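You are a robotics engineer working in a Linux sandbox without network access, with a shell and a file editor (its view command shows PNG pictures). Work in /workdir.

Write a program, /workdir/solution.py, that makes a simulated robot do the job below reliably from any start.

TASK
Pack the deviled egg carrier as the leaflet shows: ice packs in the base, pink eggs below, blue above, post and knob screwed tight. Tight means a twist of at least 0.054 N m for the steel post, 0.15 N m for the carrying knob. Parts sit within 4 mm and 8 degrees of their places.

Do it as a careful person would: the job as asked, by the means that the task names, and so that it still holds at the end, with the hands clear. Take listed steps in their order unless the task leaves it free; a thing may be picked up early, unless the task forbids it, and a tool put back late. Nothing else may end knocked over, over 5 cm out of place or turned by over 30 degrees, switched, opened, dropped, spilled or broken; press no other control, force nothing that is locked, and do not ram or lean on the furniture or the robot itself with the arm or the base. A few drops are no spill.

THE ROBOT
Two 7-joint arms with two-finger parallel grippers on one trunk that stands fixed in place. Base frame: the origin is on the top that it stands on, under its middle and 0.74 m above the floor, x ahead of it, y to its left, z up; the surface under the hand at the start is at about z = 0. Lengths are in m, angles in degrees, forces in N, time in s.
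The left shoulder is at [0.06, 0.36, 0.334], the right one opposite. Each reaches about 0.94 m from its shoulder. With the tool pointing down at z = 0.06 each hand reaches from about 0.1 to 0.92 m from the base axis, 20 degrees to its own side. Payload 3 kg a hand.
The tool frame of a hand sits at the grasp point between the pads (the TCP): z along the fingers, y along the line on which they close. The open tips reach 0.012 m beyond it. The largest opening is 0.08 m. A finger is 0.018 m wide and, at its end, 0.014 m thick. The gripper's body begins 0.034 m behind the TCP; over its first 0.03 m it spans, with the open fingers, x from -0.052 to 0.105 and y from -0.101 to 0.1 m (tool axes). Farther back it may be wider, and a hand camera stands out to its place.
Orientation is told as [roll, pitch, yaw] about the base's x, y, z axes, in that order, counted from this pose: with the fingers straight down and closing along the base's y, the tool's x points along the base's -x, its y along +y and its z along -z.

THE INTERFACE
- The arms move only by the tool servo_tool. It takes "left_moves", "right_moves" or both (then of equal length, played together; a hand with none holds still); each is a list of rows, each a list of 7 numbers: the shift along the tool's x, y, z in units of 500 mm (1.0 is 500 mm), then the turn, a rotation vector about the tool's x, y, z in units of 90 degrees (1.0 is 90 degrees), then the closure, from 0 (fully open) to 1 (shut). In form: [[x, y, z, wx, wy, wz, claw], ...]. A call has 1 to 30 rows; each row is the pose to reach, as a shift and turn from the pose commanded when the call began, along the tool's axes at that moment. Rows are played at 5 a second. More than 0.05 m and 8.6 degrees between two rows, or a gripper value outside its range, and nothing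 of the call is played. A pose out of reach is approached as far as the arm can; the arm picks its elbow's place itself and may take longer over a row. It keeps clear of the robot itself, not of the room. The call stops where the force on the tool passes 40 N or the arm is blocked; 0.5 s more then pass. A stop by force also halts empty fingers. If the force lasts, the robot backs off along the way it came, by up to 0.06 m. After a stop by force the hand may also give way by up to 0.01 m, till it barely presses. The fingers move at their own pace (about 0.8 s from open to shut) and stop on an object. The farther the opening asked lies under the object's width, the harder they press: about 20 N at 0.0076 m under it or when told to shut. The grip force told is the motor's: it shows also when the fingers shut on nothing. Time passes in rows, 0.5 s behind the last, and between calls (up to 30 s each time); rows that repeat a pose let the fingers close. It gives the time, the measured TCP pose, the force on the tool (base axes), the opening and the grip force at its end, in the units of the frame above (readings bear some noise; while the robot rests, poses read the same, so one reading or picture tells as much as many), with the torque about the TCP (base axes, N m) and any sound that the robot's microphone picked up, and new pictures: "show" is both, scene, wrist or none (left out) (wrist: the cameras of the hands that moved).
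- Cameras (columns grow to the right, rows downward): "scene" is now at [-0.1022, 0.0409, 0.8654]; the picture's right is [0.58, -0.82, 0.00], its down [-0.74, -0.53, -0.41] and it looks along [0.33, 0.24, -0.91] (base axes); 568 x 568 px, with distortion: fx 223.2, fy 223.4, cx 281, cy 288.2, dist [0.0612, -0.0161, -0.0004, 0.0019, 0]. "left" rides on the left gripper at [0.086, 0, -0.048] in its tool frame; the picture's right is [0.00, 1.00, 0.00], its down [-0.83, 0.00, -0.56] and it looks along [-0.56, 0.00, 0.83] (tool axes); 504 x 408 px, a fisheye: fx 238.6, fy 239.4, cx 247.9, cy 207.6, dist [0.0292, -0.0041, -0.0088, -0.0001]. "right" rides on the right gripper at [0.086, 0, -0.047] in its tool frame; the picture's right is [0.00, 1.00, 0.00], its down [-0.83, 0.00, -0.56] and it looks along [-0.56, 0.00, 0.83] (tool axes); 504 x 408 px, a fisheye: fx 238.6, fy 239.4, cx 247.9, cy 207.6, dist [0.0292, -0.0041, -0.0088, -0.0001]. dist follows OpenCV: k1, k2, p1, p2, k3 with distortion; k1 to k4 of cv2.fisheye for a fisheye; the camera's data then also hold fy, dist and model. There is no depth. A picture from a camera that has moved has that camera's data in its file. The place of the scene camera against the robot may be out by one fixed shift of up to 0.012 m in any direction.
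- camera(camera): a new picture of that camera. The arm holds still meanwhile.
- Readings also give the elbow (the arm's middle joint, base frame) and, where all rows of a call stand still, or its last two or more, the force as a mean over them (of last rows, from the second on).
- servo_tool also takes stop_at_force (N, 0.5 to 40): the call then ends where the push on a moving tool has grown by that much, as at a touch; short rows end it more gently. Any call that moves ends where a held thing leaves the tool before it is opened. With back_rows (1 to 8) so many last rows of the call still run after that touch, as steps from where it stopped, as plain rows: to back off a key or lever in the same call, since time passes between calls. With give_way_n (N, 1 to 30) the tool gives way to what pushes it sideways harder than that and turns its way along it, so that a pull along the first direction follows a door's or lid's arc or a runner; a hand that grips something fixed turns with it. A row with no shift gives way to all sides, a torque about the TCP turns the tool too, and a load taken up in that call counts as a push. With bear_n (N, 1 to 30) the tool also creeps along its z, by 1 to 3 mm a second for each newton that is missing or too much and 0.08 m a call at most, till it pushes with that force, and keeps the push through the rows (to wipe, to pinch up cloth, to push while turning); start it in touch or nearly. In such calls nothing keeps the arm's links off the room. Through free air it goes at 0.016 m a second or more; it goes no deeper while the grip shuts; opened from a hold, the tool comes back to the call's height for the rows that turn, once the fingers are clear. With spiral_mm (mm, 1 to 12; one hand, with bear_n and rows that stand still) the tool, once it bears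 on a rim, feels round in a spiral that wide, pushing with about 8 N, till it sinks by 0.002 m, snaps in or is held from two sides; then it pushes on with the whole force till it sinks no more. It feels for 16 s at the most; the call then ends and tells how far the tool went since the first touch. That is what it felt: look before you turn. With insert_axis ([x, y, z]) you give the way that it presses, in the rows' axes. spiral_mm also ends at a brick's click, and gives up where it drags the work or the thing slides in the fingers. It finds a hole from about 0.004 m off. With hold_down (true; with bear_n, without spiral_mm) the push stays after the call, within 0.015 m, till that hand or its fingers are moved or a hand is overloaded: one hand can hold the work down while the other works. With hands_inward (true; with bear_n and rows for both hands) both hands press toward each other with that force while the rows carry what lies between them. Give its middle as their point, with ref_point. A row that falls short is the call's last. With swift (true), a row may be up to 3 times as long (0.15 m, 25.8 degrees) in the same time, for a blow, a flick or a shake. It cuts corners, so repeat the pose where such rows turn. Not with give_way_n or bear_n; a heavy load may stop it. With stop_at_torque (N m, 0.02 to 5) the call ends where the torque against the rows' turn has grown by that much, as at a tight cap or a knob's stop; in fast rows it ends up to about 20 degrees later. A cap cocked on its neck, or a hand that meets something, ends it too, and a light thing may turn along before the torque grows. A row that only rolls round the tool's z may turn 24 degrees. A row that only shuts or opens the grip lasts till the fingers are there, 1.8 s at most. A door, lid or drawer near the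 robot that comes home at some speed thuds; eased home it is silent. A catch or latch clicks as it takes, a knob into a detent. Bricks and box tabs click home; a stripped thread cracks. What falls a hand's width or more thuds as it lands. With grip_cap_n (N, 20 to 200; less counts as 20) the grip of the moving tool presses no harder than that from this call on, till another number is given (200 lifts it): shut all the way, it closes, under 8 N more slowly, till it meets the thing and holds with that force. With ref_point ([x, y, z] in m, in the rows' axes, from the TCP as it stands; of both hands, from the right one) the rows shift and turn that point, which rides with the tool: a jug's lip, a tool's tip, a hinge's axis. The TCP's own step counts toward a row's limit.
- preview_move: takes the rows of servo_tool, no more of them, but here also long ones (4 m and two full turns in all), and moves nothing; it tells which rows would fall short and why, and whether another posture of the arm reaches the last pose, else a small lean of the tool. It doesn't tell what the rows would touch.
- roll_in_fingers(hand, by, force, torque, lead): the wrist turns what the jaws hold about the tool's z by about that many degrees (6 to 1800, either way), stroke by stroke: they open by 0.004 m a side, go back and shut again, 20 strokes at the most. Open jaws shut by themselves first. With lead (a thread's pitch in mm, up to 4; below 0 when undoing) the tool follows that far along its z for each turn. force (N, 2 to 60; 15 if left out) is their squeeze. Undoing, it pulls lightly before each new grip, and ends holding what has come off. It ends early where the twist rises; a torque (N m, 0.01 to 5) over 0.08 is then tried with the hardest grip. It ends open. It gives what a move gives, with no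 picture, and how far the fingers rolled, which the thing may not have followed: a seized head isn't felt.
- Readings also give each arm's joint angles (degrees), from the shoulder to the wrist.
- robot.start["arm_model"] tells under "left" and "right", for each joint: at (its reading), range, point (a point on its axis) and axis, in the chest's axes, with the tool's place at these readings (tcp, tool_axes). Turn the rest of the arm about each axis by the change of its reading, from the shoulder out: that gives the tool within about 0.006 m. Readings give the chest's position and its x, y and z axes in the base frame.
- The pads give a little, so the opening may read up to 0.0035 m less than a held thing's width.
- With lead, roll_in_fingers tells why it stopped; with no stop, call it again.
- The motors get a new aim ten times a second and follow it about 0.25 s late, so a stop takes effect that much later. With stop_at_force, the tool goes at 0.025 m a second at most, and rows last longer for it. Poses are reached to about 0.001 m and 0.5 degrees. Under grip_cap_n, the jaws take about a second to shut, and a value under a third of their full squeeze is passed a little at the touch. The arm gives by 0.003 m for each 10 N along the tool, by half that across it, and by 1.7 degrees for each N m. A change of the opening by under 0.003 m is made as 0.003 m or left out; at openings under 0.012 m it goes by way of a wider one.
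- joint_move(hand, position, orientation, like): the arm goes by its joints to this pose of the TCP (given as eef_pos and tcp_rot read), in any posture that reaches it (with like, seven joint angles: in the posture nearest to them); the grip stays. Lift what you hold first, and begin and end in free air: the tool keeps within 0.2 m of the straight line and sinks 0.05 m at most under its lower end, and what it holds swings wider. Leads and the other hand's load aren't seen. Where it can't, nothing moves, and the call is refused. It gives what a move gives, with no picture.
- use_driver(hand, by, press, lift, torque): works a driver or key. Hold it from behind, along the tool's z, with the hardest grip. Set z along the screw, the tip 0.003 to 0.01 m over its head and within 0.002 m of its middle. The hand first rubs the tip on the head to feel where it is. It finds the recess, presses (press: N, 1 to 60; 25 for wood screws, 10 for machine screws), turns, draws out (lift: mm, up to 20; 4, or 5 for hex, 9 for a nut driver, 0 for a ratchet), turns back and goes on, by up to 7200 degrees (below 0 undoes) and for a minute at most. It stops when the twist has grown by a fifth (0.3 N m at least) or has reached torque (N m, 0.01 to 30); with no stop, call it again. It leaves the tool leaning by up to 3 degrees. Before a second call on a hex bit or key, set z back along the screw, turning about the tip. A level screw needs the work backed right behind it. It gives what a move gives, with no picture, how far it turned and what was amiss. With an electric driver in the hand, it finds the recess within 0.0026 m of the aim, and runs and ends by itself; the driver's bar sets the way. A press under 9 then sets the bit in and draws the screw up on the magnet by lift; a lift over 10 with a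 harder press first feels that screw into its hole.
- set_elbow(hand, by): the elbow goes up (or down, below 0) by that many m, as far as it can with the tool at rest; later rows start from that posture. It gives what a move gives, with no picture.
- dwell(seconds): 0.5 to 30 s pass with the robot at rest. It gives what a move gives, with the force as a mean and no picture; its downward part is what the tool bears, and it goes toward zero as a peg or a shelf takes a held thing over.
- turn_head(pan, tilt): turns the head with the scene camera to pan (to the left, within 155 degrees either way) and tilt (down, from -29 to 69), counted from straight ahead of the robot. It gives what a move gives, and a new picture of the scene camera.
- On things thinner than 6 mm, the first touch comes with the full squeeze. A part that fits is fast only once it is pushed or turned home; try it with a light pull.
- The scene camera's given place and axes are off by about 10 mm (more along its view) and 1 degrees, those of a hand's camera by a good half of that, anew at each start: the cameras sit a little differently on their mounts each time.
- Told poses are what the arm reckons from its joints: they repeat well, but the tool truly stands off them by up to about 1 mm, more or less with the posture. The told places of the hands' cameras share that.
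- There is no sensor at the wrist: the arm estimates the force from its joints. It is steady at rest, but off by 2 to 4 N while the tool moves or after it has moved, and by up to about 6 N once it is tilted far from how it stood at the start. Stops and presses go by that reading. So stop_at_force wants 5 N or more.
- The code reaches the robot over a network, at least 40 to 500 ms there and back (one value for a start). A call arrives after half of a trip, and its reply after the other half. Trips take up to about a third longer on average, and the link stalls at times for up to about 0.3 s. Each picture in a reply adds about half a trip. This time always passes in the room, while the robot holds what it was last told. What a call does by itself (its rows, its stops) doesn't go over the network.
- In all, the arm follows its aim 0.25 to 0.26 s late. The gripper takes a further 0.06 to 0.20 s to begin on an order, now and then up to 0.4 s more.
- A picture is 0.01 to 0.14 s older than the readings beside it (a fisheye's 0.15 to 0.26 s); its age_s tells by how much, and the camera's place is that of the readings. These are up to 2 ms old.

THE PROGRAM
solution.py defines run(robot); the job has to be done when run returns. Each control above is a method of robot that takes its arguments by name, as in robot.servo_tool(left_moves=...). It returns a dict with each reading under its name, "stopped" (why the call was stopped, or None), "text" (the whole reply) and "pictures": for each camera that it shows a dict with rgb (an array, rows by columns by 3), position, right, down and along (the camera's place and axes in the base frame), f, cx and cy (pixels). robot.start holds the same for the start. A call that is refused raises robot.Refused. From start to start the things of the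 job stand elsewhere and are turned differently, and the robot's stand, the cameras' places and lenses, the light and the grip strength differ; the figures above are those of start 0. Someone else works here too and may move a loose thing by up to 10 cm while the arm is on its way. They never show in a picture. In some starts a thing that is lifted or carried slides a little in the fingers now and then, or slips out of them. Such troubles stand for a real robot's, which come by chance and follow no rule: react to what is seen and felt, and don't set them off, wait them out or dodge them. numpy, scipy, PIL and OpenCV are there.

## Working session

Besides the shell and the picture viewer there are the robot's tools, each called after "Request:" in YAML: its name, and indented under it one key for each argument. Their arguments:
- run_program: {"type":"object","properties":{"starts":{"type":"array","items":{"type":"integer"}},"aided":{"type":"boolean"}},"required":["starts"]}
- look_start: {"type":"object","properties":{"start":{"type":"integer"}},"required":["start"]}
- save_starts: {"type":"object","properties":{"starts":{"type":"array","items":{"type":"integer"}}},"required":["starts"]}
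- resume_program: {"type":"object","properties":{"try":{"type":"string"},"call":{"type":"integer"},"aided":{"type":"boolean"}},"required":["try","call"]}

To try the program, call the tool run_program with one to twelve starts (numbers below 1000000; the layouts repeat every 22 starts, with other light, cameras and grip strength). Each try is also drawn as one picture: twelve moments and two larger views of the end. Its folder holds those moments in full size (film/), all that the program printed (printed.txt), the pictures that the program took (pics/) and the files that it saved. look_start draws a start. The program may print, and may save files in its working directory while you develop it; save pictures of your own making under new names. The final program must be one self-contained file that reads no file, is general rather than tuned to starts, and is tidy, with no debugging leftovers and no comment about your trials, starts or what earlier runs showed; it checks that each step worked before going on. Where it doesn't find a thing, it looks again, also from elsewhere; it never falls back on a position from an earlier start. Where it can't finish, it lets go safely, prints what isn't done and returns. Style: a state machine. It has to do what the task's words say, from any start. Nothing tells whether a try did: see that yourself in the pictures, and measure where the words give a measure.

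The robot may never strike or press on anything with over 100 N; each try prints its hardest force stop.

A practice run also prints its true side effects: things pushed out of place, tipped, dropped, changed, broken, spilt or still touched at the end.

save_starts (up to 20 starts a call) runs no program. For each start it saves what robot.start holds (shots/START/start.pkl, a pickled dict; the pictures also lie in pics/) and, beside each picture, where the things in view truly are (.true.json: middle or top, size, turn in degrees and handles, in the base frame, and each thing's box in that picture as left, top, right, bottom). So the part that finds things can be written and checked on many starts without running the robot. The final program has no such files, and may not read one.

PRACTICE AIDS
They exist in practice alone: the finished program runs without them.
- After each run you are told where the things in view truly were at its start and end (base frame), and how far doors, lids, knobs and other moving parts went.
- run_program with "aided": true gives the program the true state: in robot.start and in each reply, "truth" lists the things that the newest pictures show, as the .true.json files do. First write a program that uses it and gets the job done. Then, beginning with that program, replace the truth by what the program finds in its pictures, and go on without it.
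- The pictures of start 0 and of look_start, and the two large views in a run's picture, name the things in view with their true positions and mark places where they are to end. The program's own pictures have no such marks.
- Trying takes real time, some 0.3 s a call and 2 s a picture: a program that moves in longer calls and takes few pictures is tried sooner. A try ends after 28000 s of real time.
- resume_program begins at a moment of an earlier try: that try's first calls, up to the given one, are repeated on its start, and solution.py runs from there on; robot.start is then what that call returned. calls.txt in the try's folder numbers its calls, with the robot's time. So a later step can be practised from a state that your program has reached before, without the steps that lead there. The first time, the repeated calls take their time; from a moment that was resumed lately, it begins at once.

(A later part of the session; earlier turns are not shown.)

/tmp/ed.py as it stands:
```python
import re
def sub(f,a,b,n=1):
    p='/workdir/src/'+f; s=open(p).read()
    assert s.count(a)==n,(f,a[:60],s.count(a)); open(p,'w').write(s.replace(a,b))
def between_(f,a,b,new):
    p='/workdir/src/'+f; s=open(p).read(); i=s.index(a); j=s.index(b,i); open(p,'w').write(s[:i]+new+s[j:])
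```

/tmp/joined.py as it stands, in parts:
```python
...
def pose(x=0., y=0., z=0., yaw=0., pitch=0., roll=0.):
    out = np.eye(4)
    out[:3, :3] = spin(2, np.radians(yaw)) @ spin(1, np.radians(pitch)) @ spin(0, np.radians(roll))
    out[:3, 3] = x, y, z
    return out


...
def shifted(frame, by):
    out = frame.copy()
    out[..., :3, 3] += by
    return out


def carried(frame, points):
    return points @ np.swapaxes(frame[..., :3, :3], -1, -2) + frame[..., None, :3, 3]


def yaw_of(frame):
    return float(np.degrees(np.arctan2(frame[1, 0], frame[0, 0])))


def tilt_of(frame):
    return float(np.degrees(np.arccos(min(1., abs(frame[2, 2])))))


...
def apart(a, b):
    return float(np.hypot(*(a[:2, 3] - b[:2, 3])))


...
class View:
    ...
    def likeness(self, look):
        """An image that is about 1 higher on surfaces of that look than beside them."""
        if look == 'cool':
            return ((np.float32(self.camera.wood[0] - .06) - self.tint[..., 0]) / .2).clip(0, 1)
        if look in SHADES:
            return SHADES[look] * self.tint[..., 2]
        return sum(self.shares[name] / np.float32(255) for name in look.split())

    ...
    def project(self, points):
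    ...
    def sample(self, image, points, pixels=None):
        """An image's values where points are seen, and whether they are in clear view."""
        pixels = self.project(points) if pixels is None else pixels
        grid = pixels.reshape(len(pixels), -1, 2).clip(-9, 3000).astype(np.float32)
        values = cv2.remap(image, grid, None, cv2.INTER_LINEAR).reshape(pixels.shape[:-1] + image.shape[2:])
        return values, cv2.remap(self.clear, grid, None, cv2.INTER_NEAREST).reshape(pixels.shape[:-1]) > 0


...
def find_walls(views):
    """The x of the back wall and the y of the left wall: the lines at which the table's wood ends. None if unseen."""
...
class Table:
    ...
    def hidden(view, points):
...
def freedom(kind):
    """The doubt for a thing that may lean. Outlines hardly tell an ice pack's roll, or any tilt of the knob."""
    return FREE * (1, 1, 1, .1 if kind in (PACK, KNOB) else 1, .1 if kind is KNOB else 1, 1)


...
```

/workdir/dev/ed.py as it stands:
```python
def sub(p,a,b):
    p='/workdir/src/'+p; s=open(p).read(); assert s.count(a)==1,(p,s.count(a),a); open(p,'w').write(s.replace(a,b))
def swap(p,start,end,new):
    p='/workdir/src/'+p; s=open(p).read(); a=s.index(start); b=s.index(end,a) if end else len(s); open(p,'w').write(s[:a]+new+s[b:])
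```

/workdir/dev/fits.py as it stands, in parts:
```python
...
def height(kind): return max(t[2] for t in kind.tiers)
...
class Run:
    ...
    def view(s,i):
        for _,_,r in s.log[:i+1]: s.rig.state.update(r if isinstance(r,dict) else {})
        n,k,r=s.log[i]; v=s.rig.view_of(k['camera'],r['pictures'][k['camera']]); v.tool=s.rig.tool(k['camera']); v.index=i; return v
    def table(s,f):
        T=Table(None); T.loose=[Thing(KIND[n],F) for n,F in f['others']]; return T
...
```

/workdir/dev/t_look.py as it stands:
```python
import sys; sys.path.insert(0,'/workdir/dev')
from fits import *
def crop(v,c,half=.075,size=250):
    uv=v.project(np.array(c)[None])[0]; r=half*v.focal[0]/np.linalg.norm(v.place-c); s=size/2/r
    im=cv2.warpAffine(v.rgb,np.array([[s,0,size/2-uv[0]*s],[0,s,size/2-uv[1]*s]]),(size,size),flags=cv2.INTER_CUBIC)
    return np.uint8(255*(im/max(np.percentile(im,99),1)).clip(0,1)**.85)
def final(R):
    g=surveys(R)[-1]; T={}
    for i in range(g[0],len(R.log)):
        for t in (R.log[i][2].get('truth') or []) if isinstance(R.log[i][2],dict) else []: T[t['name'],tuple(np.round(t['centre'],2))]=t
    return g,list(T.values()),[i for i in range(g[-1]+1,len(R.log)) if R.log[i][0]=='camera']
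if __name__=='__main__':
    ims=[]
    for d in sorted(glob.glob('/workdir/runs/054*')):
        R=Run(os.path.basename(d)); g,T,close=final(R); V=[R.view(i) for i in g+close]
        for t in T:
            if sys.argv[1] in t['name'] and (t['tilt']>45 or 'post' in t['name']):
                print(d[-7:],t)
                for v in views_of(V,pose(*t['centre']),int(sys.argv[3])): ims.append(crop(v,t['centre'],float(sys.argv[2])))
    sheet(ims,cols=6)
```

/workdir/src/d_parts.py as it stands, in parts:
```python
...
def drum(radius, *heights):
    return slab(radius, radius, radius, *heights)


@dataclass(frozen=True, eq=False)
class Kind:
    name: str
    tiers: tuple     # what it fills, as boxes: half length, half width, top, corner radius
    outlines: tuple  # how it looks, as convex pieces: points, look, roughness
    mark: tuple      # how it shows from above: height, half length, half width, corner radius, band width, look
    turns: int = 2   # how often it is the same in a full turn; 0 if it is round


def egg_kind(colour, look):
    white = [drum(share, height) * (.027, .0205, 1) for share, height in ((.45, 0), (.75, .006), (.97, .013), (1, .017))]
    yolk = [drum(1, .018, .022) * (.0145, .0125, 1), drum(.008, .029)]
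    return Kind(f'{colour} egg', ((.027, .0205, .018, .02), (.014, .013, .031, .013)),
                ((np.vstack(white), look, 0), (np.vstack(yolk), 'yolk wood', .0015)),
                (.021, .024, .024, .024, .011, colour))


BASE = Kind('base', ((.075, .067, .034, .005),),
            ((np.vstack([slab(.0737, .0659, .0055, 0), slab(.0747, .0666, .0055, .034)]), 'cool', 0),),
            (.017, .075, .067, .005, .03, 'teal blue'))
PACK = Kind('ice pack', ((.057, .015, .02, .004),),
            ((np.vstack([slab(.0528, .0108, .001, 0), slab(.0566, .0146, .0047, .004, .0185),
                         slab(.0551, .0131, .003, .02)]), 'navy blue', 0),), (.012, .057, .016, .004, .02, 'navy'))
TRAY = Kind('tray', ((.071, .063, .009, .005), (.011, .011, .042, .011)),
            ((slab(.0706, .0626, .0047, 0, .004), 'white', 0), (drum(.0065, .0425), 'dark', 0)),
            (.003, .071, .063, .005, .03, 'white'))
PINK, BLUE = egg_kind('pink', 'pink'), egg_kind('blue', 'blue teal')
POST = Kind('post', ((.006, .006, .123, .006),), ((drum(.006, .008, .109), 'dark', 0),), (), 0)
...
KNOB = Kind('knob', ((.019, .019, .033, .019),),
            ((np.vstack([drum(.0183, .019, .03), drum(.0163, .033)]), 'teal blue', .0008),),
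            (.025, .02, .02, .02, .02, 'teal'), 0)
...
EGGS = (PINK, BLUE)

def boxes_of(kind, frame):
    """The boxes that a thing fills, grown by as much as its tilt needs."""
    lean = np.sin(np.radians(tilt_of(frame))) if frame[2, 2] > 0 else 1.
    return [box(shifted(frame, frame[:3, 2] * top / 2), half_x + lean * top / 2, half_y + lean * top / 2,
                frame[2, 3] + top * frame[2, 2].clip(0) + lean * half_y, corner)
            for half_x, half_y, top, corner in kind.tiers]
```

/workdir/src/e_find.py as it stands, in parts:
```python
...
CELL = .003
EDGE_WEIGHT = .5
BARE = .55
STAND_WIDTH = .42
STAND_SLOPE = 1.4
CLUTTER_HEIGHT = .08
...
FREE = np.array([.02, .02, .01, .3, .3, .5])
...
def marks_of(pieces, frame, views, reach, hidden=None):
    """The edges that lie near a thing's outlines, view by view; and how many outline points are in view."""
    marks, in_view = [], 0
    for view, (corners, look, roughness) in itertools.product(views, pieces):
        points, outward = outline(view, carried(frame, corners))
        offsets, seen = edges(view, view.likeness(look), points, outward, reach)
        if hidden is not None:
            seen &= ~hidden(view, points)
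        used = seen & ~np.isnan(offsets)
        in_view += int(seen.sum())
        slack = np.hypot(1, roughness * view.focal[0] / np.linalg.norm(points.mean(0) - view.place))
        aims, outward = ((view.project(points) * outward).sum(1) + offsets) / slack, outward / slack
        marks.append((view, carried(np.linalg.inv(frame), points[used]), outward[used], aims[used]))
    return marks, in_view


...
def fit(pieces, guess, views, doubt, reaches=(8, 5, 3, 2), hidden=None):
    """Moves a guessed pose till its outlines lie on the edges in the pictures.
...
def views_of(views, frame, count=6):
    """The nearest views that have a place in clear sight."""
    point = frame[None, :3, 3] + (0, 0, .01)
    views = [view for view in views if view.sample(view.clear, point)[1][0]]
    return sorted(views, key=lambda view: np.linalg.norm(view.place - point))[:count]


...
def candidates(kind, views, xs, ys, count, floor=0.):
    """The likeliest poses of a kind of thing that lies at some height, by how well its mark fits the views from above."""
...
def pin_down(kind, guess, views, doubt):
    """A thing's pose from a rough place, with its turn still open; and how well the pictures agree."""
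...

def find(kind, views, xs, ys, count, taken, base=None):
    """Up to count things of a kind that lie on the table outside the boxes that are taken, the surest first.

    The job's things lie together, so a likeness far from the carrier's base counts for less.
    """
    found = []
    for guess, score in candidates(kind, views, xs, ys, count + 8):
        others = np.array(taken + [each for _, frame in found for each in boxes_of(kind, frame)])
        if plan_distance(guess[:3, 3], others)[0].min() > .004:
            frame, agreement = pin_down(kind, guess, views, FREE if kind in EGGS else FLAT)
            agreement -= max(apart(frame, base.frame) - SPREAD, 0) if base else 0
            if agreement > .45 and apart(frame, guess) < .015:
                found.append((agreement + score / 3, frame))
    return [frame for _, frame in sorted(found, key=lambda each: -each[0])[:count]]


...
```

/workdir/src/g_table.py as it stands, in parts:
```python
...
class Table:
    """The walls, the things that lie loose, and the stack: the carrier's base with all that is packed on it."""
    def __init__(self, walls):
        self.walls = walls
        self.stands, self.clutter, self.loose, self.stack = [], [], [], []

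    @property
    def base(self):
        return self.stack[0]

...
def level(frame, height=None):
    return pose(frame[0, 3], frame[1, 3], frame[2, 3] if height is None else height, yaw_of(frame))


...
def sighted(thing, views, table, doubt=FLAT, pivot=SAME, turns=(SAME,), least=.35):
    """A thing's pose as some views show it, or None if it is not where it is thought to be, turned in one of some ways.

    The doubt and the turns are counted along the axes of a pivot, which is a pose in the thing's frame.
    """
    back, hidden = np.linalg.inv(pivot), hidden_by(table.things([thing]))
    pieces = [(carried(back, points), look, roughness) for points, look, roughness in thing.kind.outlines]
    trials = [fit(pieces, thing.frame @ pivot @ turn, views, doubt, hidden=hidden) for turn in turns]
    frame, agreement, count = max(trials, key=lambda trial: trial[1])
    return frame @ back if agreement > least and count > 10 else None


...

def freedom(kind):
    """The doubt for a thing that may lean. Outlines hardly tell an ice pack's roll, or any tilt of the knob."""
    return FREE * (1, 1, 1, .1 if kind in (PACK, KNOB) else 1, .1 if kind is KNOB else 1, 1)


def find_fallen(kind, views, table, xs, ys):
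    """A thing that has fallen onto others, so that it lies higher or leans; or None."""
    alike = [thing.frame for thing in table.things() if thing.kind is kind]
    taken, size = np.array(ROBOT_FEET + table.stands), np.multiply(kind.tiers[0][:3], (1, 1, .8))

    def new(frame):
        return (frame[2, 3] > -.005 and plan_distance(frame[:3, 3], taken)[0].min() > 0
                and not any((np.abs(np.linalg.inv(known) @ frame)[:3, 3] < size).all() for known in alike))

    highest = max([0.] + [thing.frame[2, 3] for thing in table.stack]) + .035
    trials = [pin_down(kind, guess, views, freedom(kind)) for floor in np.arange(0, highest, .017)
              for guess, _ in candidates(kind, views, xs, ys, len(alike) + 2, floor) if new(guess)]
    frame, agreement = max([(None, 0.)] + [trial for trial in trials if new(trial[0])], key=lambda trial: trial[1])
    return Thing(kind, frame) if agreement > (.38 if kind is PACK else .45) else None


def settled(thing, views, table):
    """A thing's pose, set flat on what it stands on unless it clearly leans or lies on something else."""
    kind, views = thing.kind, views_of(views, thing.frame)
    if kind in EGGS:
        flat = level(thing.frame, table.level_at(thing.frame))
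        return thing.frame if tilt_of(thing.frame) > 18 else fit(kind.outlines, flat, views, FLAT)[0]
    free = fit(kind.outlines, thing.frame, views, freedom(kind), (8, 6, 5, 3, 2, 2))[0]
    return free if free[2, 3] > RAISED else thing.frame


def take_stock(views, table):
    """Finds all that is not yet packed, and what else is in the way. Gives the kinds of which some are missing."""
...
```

View /workdir/v/b.png

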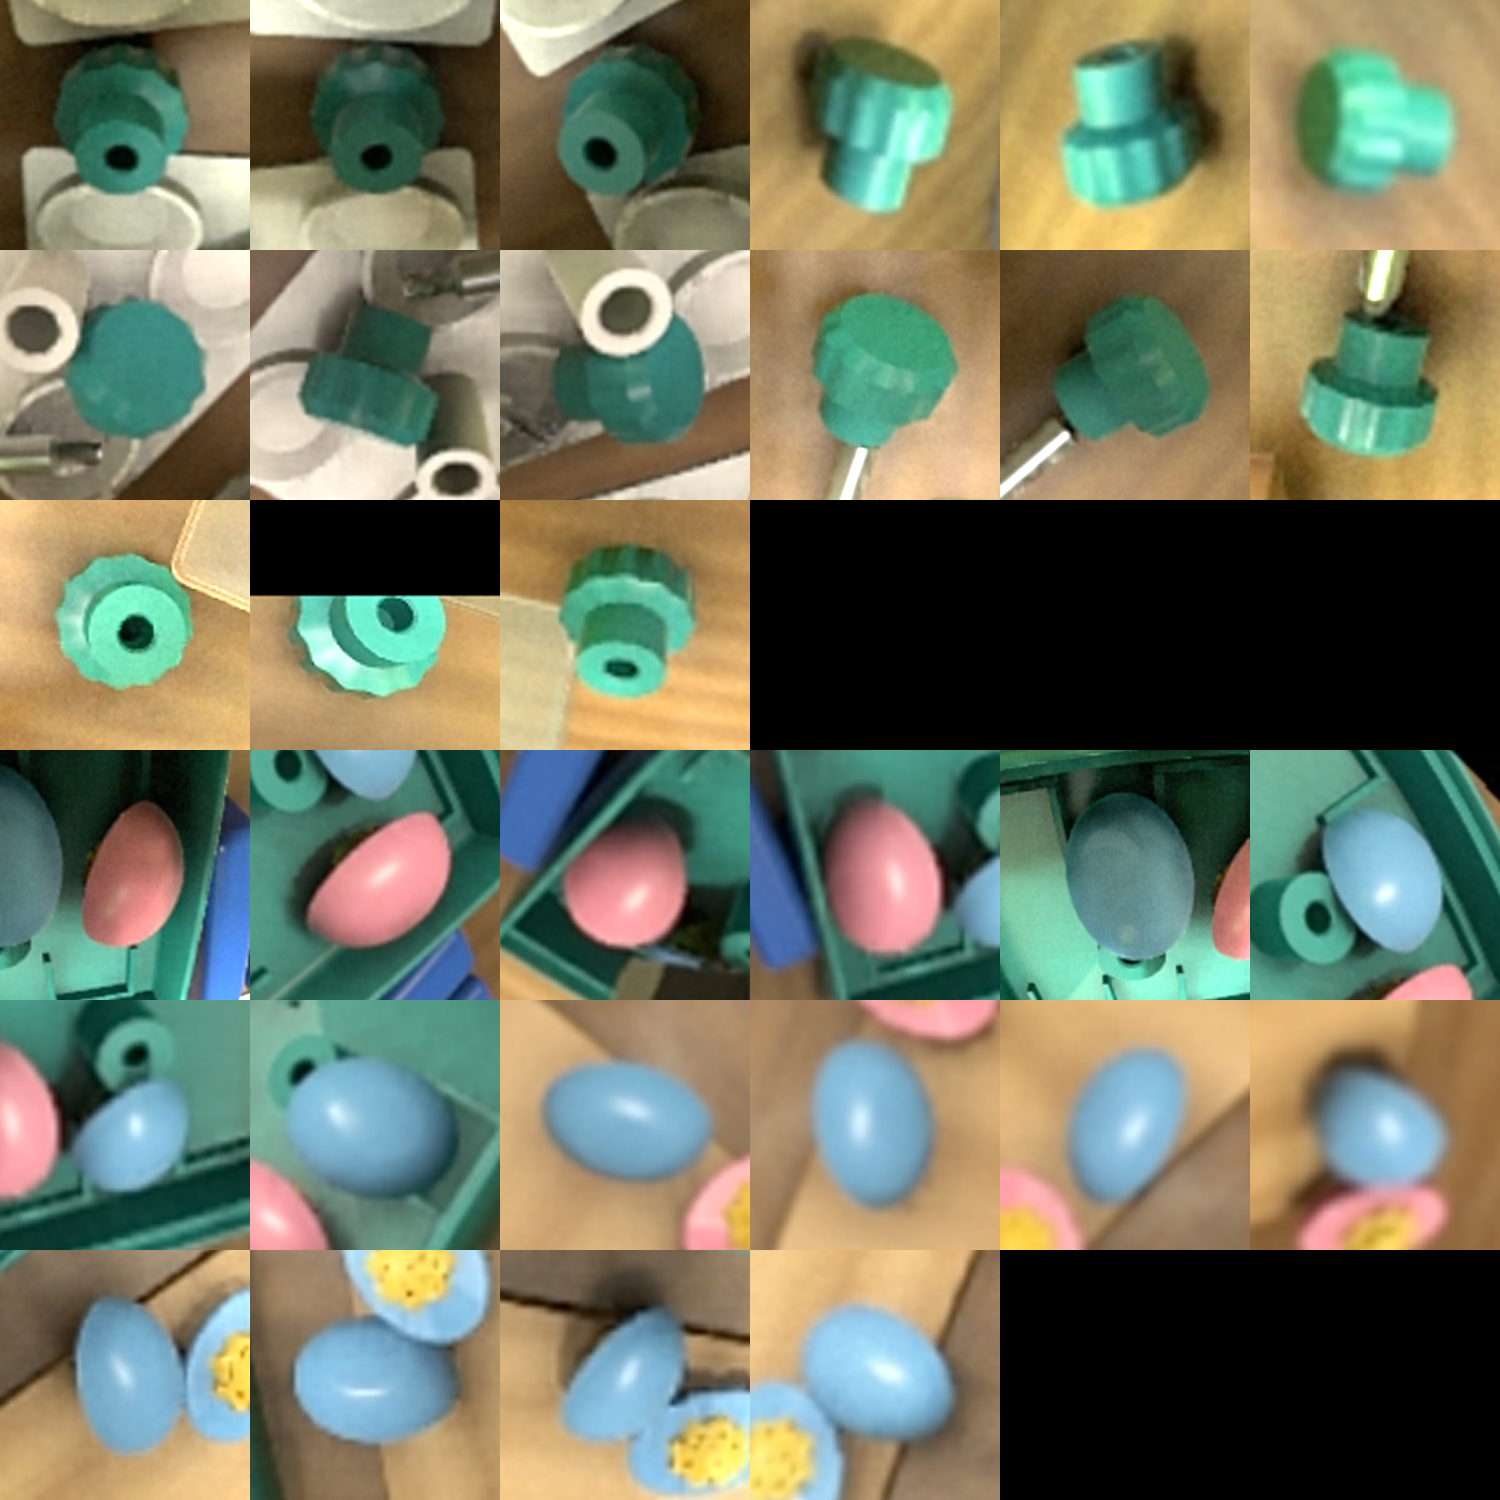

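View /workdir/v/a.png

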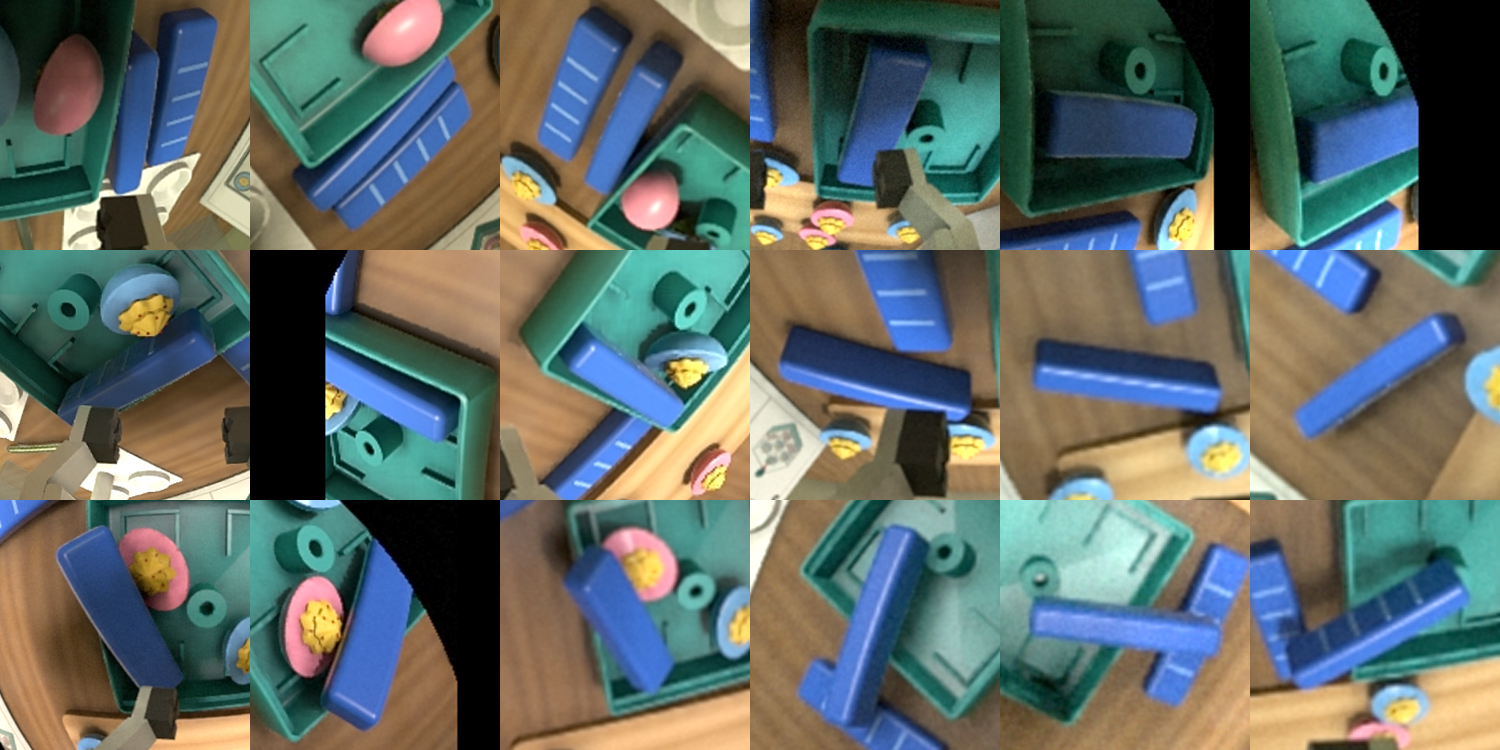

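```bash
cd /workdir; cp -r src /tmp/src_before_falls; cp -r src dev/src_before_falls; cat > dev/e1.py <<'E'
import sys; sys.path.insert(0,'/workdir/dev')
from ed import *
sub('d_parts.py','''def boxes_of(kind, frame):''','''@dataclass(frozen=True, eq=False)
class Fall:
    """How a part lies if it topples when it is dropped, and how it is got up again."""
    tilts: tuple     # at which it comes to rest
    outlines: tuple  # how it looks then
    hold: float      # the height in it at which the fingers take it
    width: float     # its width there
    lefts: tuple     # tilts, the best first, at which it may be let go: it then falls upright or less toppled


FALLS = {KNOB: Fall((65, 90, 180), KNOB.outlines + ((drum(.0115, 0, .019), 'teal blue', 0),), .025, .0367, (0, 10, 95)),
         PACK: Fall((90,), PACK.outlines, .01, .0195, (45,)),
         **{egg: Fall((141,), egg.outlines[:1], .016, .0537, (45, 56, 66)) for egg in EGGS}}


def tipped(kind, tilt):
    """The pose of a part that rests on the table with its hold over the origin and its top tilted toward x."""
    frame = pose(pitch=tilt) @ pose(z=-FALLS[kind].hold, yaw=90 if kind.turns else 0)
    points = np.vstack([piece[0] for piece in kind.outlines + FALLS[kind].outlines])
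    return shifted(frame, (0, 0, -carried(frame, points)[:, 2].min()))


def toppled(frame):
    return frame[2, 2] < np.cos(np.radians(44))


def boxes_of(kind, frame):''')
sub('e_find.py','''def find(kind, views, xs, ys, count, taken, base=None):''','''def pin_tipped(kind, guess, views, tilts):
    """The same for a part that lies at one of some tilts. Seen from above, it is then of one colour all over."""
    views, outlines, trials = views_of(views, guess), FALLS[kind].outlines, []
    doubt = FREE * (1, 1, 1, .3, .3, 1)
    for rest in [tipped(kind, tilt) for tilt in tilts] if views else ():
        pieces = [(carried(rest, points), look, roughness) for points, look, roughness in outlines]
        yaws = (90, 270) if kind is PACK else range(0, 360, 30) if tilt_of(rest) > 1 else (0,)
        rough = max((fit(pieces, guess @ pose(yaw=yaw), views[:4], doubt, (7, 5, 3)) for yaw in yaws),
                    key=lambda trial: trial[1])
        frame, agreement, _ = fit(pieces, rough[0], views, doubt, (5, 3, 2, 2))
        middle = carried(frame, np.array([[0, 0, .02]]))
        plain = np.median([view.sample(view.likeness(outlines[0][1]), middle)[0] for view in views])
        trials.append((frame @ rest, agreement * (plain > .6)))
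    return max(trials, key=lambda trial: trial[1], default=(guess, 0.))


def find(kind, views, xs, ys, count, taken, base=None):''')
E
python3 dev/e1.py; cat > dev/t_top.py <<'E'
import sys,time; sys.path.insert(0,'/workdir/dev')
from t_look import *
for d in sorted(glob.glob('/workdir/runs/054*')):
    R=Run(os.path.basename(d)); g,T,close=final(R); V=[R.view(i) for i in g]; walls=np.array(R.dev['marks'][0][1]['walls']) if R.dev['marks'] else np.array([.72,1.])
    for t in T:
        kind=KINDS.get(t['name'])
        if kind not in FALLS or (t['tilt']<45 and kind in EGGS and np.random.rand()>.15): continue
        c=np.array(t['centre']); xs,ys=(np.arange(e-.06,e+.06,CELL) for e in c[:2]); floor=max(c[2]-.017,0)
        C=[x for x in candidates(kind,V,xs,ys,3,floor) if apart(x[0],pose(*c))<.02]
        if not C: print(d[-7:],t['name'],t['tilt'],'no candidate'); continue
        t0=time.process_time()
        F,a=pin_down(kind,C[0][0],V,freedom(kind)); F0,a0=pin_tipped(kind,C[0][0],V,(0,)); F1,a1=pin_tipped(kind,C[0][0],V,FALLS[kind].tilts)
        print(f"{d[-7:]} {kind.name:8s} true tilt {t['tilt']:3d} yaw {t['yaw']:5.0f} score {C[0][1]:.2f} up {a:.2f} zero {a0:.2f} tipped {a1:.2f} tilt {np.degrees(np.arccos(F1[2,2])):.0f} yaw {yaw_of(F1):.0f} err {(((F1@(0,0,height(kind)/2,1))[:3]-c)*1000).round()} {time.process_time()-t0:.1f}s")
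E
python3 dev/t_top.py | sort -k2,3 -s
```

```text
_start0 blue egg true tilt 146 yaw   -81 score 0.54 up 0.07 zero 0.12 tipped 0.15 tilt 141 yaw 75 err [ 9. -8.  1.] 0.8s
_start1 blue egg true tilt   0 yaw    75 score 0.64 up 0.91 zero 0.00 tipped 0.00 tilt 142 yaw 74 err [ 0.  0. -1.] 0.4s
start10 blue egg true tilt   0 yaw   -41 score 0.72 up 0.93 zero 0.00 tipped 0.00 tilt 141 yaw 141 err [-2. -0.  3.] 0.3s
start10 blue egg true tilt 141 yaw   -64 score 0.66 up 0.51 zero 0.51 tipped 1.00 tilt 139 yaw -66 err [-1. -0.  0.] 0.7s
_start4 blue egg true tilt  22 yaw   -81 score 0.57 up 0.36 zero 0.00 tipped 0.22 tilt 141 yaw 47 err [-15.  14.   6.] 0.7s
_start9 blue egg true tilt 141 yaw    76 score 0.70 up 0.45 zero 0.51 tipped 0.82 tilt 140 yaw 76 err [0. 0. 1.] 0.7s
_start0 ice pack true tilt   0 yaw   -83 score 0.53 up 0.66 zero 0.66 tipped 0.62 tilt 84 yaw -82 err [ 2.  2. -2.] 0.1s
_start0 ice pack 90 no candidate
_start1 ice pack true tilt 180 yaw   -92 score 0.58 up 0.57 zero 0.59 tipped 0.36 tilt 80 yaw 87 err [ 1. -1. 10.] 0.1s
_start1 ice pack true tilt   0 yaw   -88 score 0.63 up 0.79 zero 0.78 tipped 0.84 tilt 108 yaw 92 err [ 0.  2. -1.] 0.1s
start10 ice pack true tilt   0 yaw   -97 score 0.58 up 0.82 zero 0.80 tipped 0.68 tilt 82 yaw -96 err [-1. -0.  6.] 0.1s
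start10 ice pack true tilt   0 yaw   -88 score 0.61 up 0.63 zero 0.63 tipped 0.71 tilt 84 yaw -88 err [ 2. -2. -1.] 0.1s
start15 ice pack true tilt  90 yaw   -95 score 0.48 up 0.43 zero 0.40 tipped 0.73 tilt 91 yaw 86 err [ 1. -1.  0.] 0.1s
start15 ice pack true tilt   0 yaw   178 score 0.58 up 0.71 zero 0.71 tipped 0.65 tilt 98 yaw -1 err [-1. -1.  1.] 0.1s
start16 ice pack true tilt   0 yaw   -90 score 0.72 up 0.70 zero 0.69 tipped 0.70 tilt 99 yaw 90 err [ 2.  1. -4.] 0.1s
start16 ice pack true tilt  90 yaw   -27 score 0.59 up 0.56 zero 0.55 tipped 0.95 tilt 92 yaw 152 err [-1.  1. -0.] 0.1s
_start4 ice pack true tilt 144 yaw   -71 score 0.78 up 0.73 zero 0.76 tipped 0.67 tilt 73 yaw -71 err [-2.  1.  3.] 0.1s
_start4 ice pack true tilt   7 yaw    18 score 0.68 up 0.84 zero 0.81 tipped 0.69 tilt 77 yaw 18 err [1. 1. 2.] 0.1s
_start6 ice pack true tilt   0 yaw   -82 score 0.65 up 0.60 zero 0.64 tipped 0.66 tilt 97 yaw 98 err [ 1. -1. -2.] 0.1s
_start6 ice pack true tilt  88 yaw  -156 score 0.44 up 0.55 zero 0.55 tipped 0.80 tilt 86 yaw 24 err [0. 1. 1.] 0.1s
_start9 ice pack true tilt   0 yaw   -94 score 0.53 up 0.47 zero 0.45 tipped 0.43 tilt 88 yaw -94 err [-1.  0.  7.] 0.1s
_start9 ice pack true tilt   0 yaw    85 score 0.57 up 0.54 zero 0.56 tipped 0.51 tilt 92 yaw 85 err [ 5.  0. -7.] 0.1s
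_start0 knob     true tilt   0 yaw   167 score 0.88 up 0.92 zero 0.60 tipped 0.64 tilt 174 yaw -175 err [-0.  0. 11.] 0.7s
_start1 knob     true tilt 180 yaw  -143 score 0.82 up 0.74 zero 0.50 tipped 0.50 tilt 178 yaw -176 err [-0.  2.  5.] 0.7s
start10 knob     true tilt   0 yaw   115 score 0.90 up 0.93 zero 0.65 tipped 0.67 tilt 60 yaw -11 err [-7.  1.  2.] 0.7s
start15 knob     true tilt  90 yaw  -134 score 0.74 up 0.58 zero 0.45 tipped 0.55 tilt 88 yaw -31 err [-1.  0. -1.] 0.7s
start16 knob     true tilt   0 yaw  -109 score 0.87 up 0.88 zero 0.64 tipped 0.60 tilt 176 yaw 168 err [ 0. -0. 12.] 0.7s
_start4 knob     true tilt  50 yaw   -94 score 0.83 up 0.57 zero 0.42 tipped 0.61 tilt 54 yaw 116 err [ 0. -0. -1.] 0.7s
_start6 knob     true tilt  65 yaw  -151 score 0.84 up 0.81 zero 0.59 tipped 0.65 tilt 63 yaw -107 err [ 0.  2. -2.] 0.7s
_start9 knob     true tilt 180 yaw   -68 score 0.75 up 0.84 zero 0.59 tipped 0.59 tilt 178 yaw 179 err [ 1. -1.  3.] 0.7s
_start0 pink egg true tilt   0 yaw   149 score 0.72 up 0.85 zero 0.00 tipped 0.00 tilt 143 yaw 140 err [-1. -0.  1.] 0.4s
_start0 pink egg true tilt 141 yaw   -91 score 0.57 up 0.34 zero 0.50 tipped 0.85 tilt 138 yaw -96 err [-1.  1.  2.] 0.7s
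_start1 pink egg true tilt   0 yaw   150 score 0.64 up 0.78 zero 0.00 tipped 0.00 tilt 144 yaw -43 err [ 3. -0.  5.] 0.4s
_start1 pink egg true tilt   0 yaw   -99 score 0.70 up 0.91 zero 0.00 tipped 0.00 tilt 146 yaw 82 err [-1.  0.  1.] 0.4s
_start6 pink egg true tilt   0 yaw  -172 score 0.81 up 0.99 zero 0.00 tipped 0.00 tilt 140 yaw 177 err [-2. -3.  6.] 0.3s
_start9 pink egg true tilt   0 yaw    -8 score 0.65 up 0.92 zero 0.00 tipped 0.00 tilt 145 yaw 6 err [ 4. -2. -8.] 0.4s
```

```bash
cd /workdir; cat > dev/e1.py <<'E'
import sys; sys.path.insert(0,'/workdir/dev')
from ed import *
sub('e_find.py','''            seen &= ~hidden(view, points)
        used''','''            seen &= ~hidden(view, points)
        for other in [piece[0] for piece in pieces if piece[1] == look and piece[0] is not corners]:
            hull = cv2.convexHull(np.float32(view.project(carried(frame, other))))
            seen &= [cv2.pointPolygonTest(hull, pixel, True) < -.5 for pixel in view.project(points).tolist()]
        used''')
sub('e_find.py','''    """The edges that lie near a thing's outlines, view by view; and how many outline points are in view."""
''','''    """The edges that lie near a thing's outlines, view by view; and how many outline points are in view.

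    Pieces of the same look show no edge where they overlap.
    """
''')
E
python3 dev/e1.py; python3 dev/t_top.py | grep knob
```

```text
_start0 knob     true tilt   0 yaw   167 score 0.88 up 0.92 zero 0.89 tipped 0.86 tilt 176 yaw -178 err [-1.  2.  9.] 0.8s
_start1 knob     true tilt 180 yaw  -143 score 0.82 up 0.74 zero 0.71 tipped 0.68 tilt 178 yaw 180 err [-1.  1.  1.] 0.8s
start10 knob     true tilt   0 yaw   115 score 0.90 up 0.93 zero 0.88 tipped 0.84 tilt 64 yaw -41 err [-4.  4.  3.] 0.8s
start15 knob     true tilt  90 yaw  -134 score 0.74 up 0.58 zero 0.54 tipped 0.76 tilt 90 yaw 64 err [-2.  0. -1.] 0.8s
start16 knob     true tilt   0 yaw  -109 score 0.87 up 0.88 zero 0.89 tipped 0.81 tilt 177 yaw 175 err [-0.  0.  9.] 0.8s
_start4 knob     true tilt  50 yaw   -94 score 0.83 up 0.57 zero 0.63 tipped 0.70 tilt 61 yaw 110 err [ 1.  1. -3.] 0.8s
_start6 knob     true tilt  65 yaw  -151 score 0.84 up 0.81 zero 0.78 tipped 0.97 tilt 63 yaw -106 err [ 0.  2. -2.] 0.8s
_start9 knob     true tilt 180 yaw   -68 score 0.75 up 0.84 zero 0.81 tipped 0.79 tilt 179 yaw -180 err [ 1. -1.  1.] 0.8s
```

```bash
cd /workdir; cat > dev/t_bore.py <<'E'
import sys,time; sys.path.insert(0,'/workdir/dev')
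from t_look import *
def bore(F,views):
    pts=carried(F,np.vstack([drum(.001,0),drum(.008,0)]))
    v=[view.sample(view.tint,pts)[0][:,2].reshape(2,-1) for view in views]
    return np.round([np.median(x[1])-x[0].min() for x in v],2)
def stripes(F,views):
    out=[]
    for view in views:
        facing=(view.place-F[:3,3])@F[:3,2]/np.linalg.norm(view.place-F[:3,3])
        if facing>.2:
            x=view.sample(view.tint,carried(F,np.linspace((-.046,0,.02),(.046,0,.02),47)))[0][:,2]
            out.append((round(float(facing),2),round(float(np.std(x-cv2.blur(x[None],(11,1))[0])),3)))
    return out
for d in sorted(glob.glob('/workdir/runs/054*')):
    R=Run(os.path.basename(d)); g,T,close=final(R); V=[R.view(i) for i in g]
    for t in T:
        kind=KINDS.get(t['name'])
        if kind not in (KNOB,PACK): continue
        c=np.array(t['centre']); xs,ys=(np.arange(e-.06,e+.06,CELL) for e in c[:2]); floor=max(c[2]-.017,0)
        C=[x for x in candidates(kind,V,xs,ys,3,floor) if apart(x[0],pose(*c))<.02]
        if not C: continue
        if kind is KNOB:
            F1,a1=pin_tipped(kind,C[0][0],V,(180,)); print(d[-7:],'knob',t['tilt'],bore(F1,views_of(V,F1)))
        else:
            F1,a1=pin_tipped(kind,C[0][0],V,(90,) if 60<t['tilt']<120 else (0,)); flip=F1@pose(z=.02,roll=180)
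            print(d[-7:],'pack',t['tilt'],stripes(F1,views_of(V,F1,8)),'|',stripes(flip,views_of(V,F1,8)))
E
python3 dev/t_bore.py | sort -k2,2 -s | cut -c1-220
```

```text
_start0 knob 0 [-0.    0.02 -0.    0.02 -0.01 -0.07]
_start1 knob 180 [1.32 2.02 1.08 1.41 0.49 0.96]
start10 knob 0 [-0.02  0.01 -0.04 -0.03 -0.01]
start15 knob 90 [ 0.09  0.12 -0.19  0.16  0.11 -0.03]
start16 knob 0 [0.02 0.01 0.01 0.01 0.01 0.01]
_start4 knob 50 [-0.08 -0.01 -0.06  0.    0.14  0.  ]
_start6 knob 65 [-0.18 -0.07 -0.14 -0.17 -0.06 -0.25]
_start9 knob 180 [2.57 1.27 1.06 1.36 0.82 0.27]
_start0 pack 0 [(0.68, 0.13), (0.89, 0.115), (0.81, 0.122), (0.89, 0.115), (0.72, 0.107), (0.79, 0.117), (0.8, 0.129), (0.76, 0.556)] | []
_start1 pack 180 [(0.71, 0.028), (0.99, 0.01), (1.0, 0.009), (0.92, 0.005), (0.93, 0.01), (0.96, 0.013), (0.96, 0.009), (0.78, 0.007)] | []
_start1 pack 0 [(0.76, 0.136), (1.0, 0.077), (0.97, 0.054), (0.94, 0.095), (0.99, 0.096), (0.98, 0.063), (0.77, 0.111), (0.79, 0.1)] | []
start10 pack 0 [(0.84, 0.113), (0.85, 0.119), (0.91, 0.113), (0.75, 0.106), (0.78, 0.111), (0.61, 0.099), (0.4, 0.021)] | []
start10 pack 0 [(0.82, 0.117), (0.8, 0.115), (0.86, 0.119), (0.68, 0.104), (0.72, 0.484), (0.58, 0.088), (0.4, 0.024)] | []
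start15 pack 90 [(0.26, 0.024), (0.23, 0.032)] | [(0.45, 0.086), (0.22, 0.062), (0.29, 0.067), (0.43, 0.09), (0.37, 0.051)]
start15 pack 0 [(0.73, 0.098), (0.91, 0.122), (0.92, 0.113), (0.66, 0.108), (0.81, 0.113), (0.59, 0.104), (0.3, 0.035)] | []
start16 pack 0 [(0.77, 0.147), (0.88, 0.083), (0.84, 0.119), (0.92, 0.108), (0.72, 0.103), (0.81, 0.113), (0.85, 0.122), (0.8, 0.108)] | []
start16 pack 90 [] | [(0.91, 0.022), (0.64, 0.022), (0.73, 0.022), (0.81, 0.01)]
_start4 pack 144 [(0.8, 0.027), (0.7, 0.009), (0.92, 0.009), (0.95, 0.014), (0.59, 0.008), (0.49, 0.008), (0.55, 0.013), (0.82, 0.007)] | []
_start4 pack 7 [(0.73, 0.609), (0.93, 0.124), (0.71, 0.127), (0.78, 0.119), (0.72, 0.091), (0.47, 0.074)] | []
_start6 pack 0 [(0.83, 0.134), (0.82, 0.16), (0.91, 0.101), (0.74, 0.122), (0.76, 0.105), (0.49, 0.04)] | []
_start6 pack 88 [(0.77, 0.135), (0.46, 0.088)] | [(0.47, 0.026), (0.25, 0.042), (0.57, 0.025)]
_start9 pack 0 [(0.83, 0.033), (0.95, 0.094), (0.98, 0.096), (0.88, 0.072), (0.95, 0.098), (0.91, 0.019), (0.83, 0.066), (0.72, 0.008)] | []
_start9 pack 0 [(0.75, 0.145), (0.91, 0.129), (0.97, 0.097), (0.83, 0.118), (0.93, 0.106), (0.86, 0.127), (0.77, 0.141), (0.67, 0.119)] | []
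```

```bash
cd /workdir; cat > dev/e1.py <<'E'
import sys; sys.path.insert(0,'/workdir/dev')
from ed import *
swap('d_parts.py','''@dataclass(frozen=True, eq=False)
class Fall:''','def boxes_of','''@dataclass(frozen=True, eq=False)
class Fall:
    """A way in which a dropped part comes to lie, and how it is got up again."""
    kind: Kind
    outlines: tuple   # how it looks then
    hold: np.ndarray  # the pose in it at which it is gripped; it has toppled about that pose's y
    tilt: float       # by how much it has toppled
    lefts: tuple      # tilts, the best first, from which it falls upright or less toppled when it is let go
    width: float      # its width in the grip
    across: float = 0  # how the fingers' line is turned against the hold's y

    def rest(self, tilt=None):
        """The part's pose as it touches the table with its hold over the origin."""
        frame = pose(pitch=self.tilt if tilt is None else tilt) @ np.linalg.inv(self.hold)
        points = np.vstack([piece[0] for piece in self.kind.outlines + self.outlines])
        return shifted(frame, (0, 0, -carried(frame, points)[:, 2].min()))


WHOLE_KNOB = KNOB.outlines + ((drum(.0115, 0, .019), 'teal blue', 0),)
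FALLS = [Fall(KNOB, WHOLE_KNOB, pose(z=.025), 65, (0,), .0367),
         Fall(KNOB, WHOLE_KNOB, pose(z=.025), 90, (0, 10), .0367),
         Fall(KNOB, WHOLE_KNOB, pose(z=.025), 180, (95, 110), .0367),
         Fall(PACK, PACK.outlines, pose(z=.01, yaw=90), 90, (45, 50), .0195, across=90),
         Fall(PACK, PACK.outlines, pose(-.035, z=.01), 180, (60, 70), .0293),
         *[Fall(egg, egg.outlines[:1], pose(z=.016, yaw=90), 141, (56, 66), .0537) for egg in EGGS]]
# Lines that are patterned on one face of a part and plain on the other, with the way that this face looks along z.
SIGNS = {PACK: (np.linspace((-.046, 0, .02), (.046, 0, .02), 47), 1),
         KNOB: (np.linspace((-.008, 0, 0), (.008, 0, 0), 11), -1)}


def toppled(frame):
    return frame[2, 2] < np.cos(np.radians(44))


def fall_of(kind, frame):
    """The way of lying that is most like a toppled part's pose; None if it is not toppled."""
    falls = [fall for fall in FALLS if fall.kind is kind and toppled(frame)]
    return max(falls, key=lambda fall: fall.rest()[2, :3] @ frame[2, :3], default=None)


''')
swap('e_find.py','def pin_tipped','def find(kind','''def wrong_side_up(kind, frame, views):
    """Whether the pattern that a part has on one face shows better on the opposite face of a pose."""
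    def pattern(frame):
        line, side = SIGNS[kind]
        points, ripples = carried(frame, line), []
        for view in views:
            way = view.place - points.mean(0)
            if side * way @ frame[:3, 2] > .3 * np.linalg.norm(way):
                shade = view.sample(view.tint, points)[0][:, 2]
                ripples.append(np.std(shade - cv2.blur(shade[None], (11, 1))[0]))
        return np.median(ripples) if ripples else PLAIN
    return kind in SIGNS and pattern(frame @ pose(z=kind.tiers[0][2], pitch=180)) > pattern(frame)


def pin_toppled(fall, guess, views):
    """The pose of a part that lies toppled in one way, and how well the pictures agree. It shows one colour only."""
    kind, rest, doubt = fall.kind, fall.rest(), FREE * (1, 1, 1, .3, .3, 1)
    rest = shifted(rest, -rest[:3] @ (0, 0, kind.tiers[0][2] / 2, 1) * (1, 1, 0))
    pieces = [(carried(rest, points), look, roughness) for points, look, roughness in fall.outlines]
    yaws = np.array([0, 180]) + fall.across if kind is PACK else range(0, 360, 30) if fall.tilt < 180 else [0]
    trials = [fit(pieces, guess @ pose(yaw=yaw), views[:4], doubt, (7, 5, 3)) for yaw in yaws]
    rough = max(trials, key=lambda trial: trial[1] - wrong_side_up(kind, trial[0] @ rest, views) / 3)[0]
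    frame, agreement, _ = fit(pieces, rough, views, doubt, (5, 3, 2, 2))
    middle = carried(frame, np.array([[0, 0, .02]]))
    plain = np.median([view.sample(view.likeness(pieces[0][1]), middle)[0] for view in views]) > .6
    return frame @ rest, agreement * plain


def freedom(kind):
    """The doubt for a thing that may lean. Outlines hardly tell an ice pack's roll, or any tilt of the knob."""
    return FREE * (1, 1, 1, .1 if kind in (PACK, KNOB) else 1, .1 if kind is KNOB else 1, 1)


def pin_dropped(kind, guess, views):
    """The pose of a part that may lean or, if that fits clearly better, lie toppled; and how well it agrees."""
    near = views_of(views, guess)
    trials = [pin_down(kind, guess, views, freedom(kind))]
    trials += [pin_toppled(fall, guess, near) for fall in FALLS if fall.kind is kind and near]
    return max(trials, key=lambda trial: trial[1] - toppled(trial[0]) / 10 - wrong_side_up(kind, trial[0], near) / 3)


''')
sub('e_find.py','BARE = .55\n','BARE = .55\nPLAIN = .04\n')
swap('g_table.py','def freedom(kind):','def find_fallen','')
sub('g_table.py','''    trials = [pin_down(kind, guess, views, freedom(kind)) for floor in np.arange(0, highest, .017)
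''','''    trials = [pin_dropped(kind, guess, views) for floor in np.arange(0, highest, .017)
''')
sub('g_table.py','''"""A thing that has fallen onto others, so that it lies higher or leans; or None."""''','''"""A thing that has fallen onto others, so that it lies higher or leans, or that has toppled; or None."""''')
sub('g_table.py','''    """A thing's pose, set flat on what it stands on unless it clearly leans or lies on something else."""
    kind, views = thing.kind, views_of(views, thing.frame)
''','''    """A thing's pose, set flat on what it stands on unless it clearly leans, is toppled or lies on something else."""
    kind, views = thing.kind, views_of(views, thing.frame)
    if kind in table.mishandled and toppled(frame := pin_dropped(kind, level(thing.frame), views)[0]):
        return frame
''')
sub('g_table.py','''        self.stands, self.clutter, self.loose, self.stack = [], [], [], []
''','''        self.stands, self.clutter, self.loose, self.stack = [], [], [], []
        self.mishandled = set()  # the kinds of which one may have been dropped
''')
sub('g_table.py','''    pieces = [(carried(back, points), look, roughness) for points, look, roughness in thing.kind.outlines]
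''','''    outlines = (fall_of(thing.kind, thing.frame) or thing.kind).outlines
    pieces = [(carried(back, points), look, roughness) for points, look, roughness in outlines]
''')
E
python3 dev/e1.py; cat > dev/t_top.py <<'E'
import sys,time; sys.path.insert(0,'/workdir/dev')
from t_look import *
from t_route import table_of
for d in sorted(glob.glob('/workdir/runs/054*')):
    R=Run(os.path.basename(d)); g,T,close=final(R); V=[R.view(i) for i in g]; t0=time.process_time()
    tb=Table(find_walls(V)); tb.mishandled={KNOB,PACK,PINK,BLUE}; miss=take_stock(V,tb)
    print(d[-7:],'missing',[k.name for k in miss],f'{time.process_time()-t0:.0f}s')
    pickle.dump(([(x.kind.name,x.frame) for x in tb.loose],tb.base.frame,tb.walls,tb.stands,tb.clutter),open(d+'/table.pkl','wb'))
    for x in tb.loose:
        if x.kind not in (KNOB,PACK,PINK,BLUE): continue
        c=(x.frame@(0,0,height(x.kind)/2,1))[:3]; t=min([t for t in T if KINDS.get(t['name']) is x.kind],key=lambda t:np.linalg.norm(t['centre']-c)); tilt=np.degrees(np.arccos(x.frame[2,2]))
        if t['tilt']>15 or tilt>15 or np.linalg.norm(t['centre']-c)>.004: print(f"   {x.kind.name:8s} true tilt {t['tilt']:3d} found {tilt:4.0f} err {((c-t['centre'])*1000).round()}")
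E
python3 dev/t_top.py
```

```text
_start0 missing [] 24s
   ice pack true tilt  90 found   95 err [0. 0. 1.]
   pink egg true tilt 141 found  139 err [-1.  1.  2.]
   blue egg true tilt 146 found  142 err [ -30. -829.   17.]
_start1 missing [] 13s
   ice pack true tilt 180 found  176 err [-1.  2. -2.]
   knob     true tilt 180 found  177 err [-1.  2.  3.]
start10 missing [] 13s
   pink egg true tilt  26 found   27 err [-1. -0. -0.]
   blue egg true tilt 141 found  139 err [-1. -0.  0.]
start15 missing [] 21s
   ice pack true tilt  90 found   89 err [ 2. -0.  1.]
   knob     true tilt  90 found   90 err [-2.  0. -1.]
   pink egg true tilt  28 found   30 err [-0.  0. -1.]
   blue egg true tilt  44 found  142 err [ -36. -844.   12.]
start16 missing [] 19s
   ice pack true tilt  90 found   92 err [-1.  1. -0.]
   blue egg true tilt  15 found  143 err [ -39. -838.   15.]
_start4 missing [] 26s
   ice pack true tilt 144 found  166 err [ 1.  1. -1.]
   knob     true tilt  50 found    0 err [ 204. -204.   67.]
   pink egg true tilt  36 found   39 err [ 1. -0.  0.]
   blue egg true tilt  22 found  143 err [   7. -833.   15.]
_start6 missing [] 14s
   ice pack true tilt  88 found   86 err [0. 1. 1.]
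   knob     true tilt  65 found   63 err [ 0.  2. -2.]
_start9 missing [] 15s
   knob     true tilt 180 found  179 err [ 1. -1.  1.]
   blue egg true tilt  31 found   33 err [ 0.  0. -1.]
   blue egg true tilt 141 found  140 err [0. 0. 1.]
```

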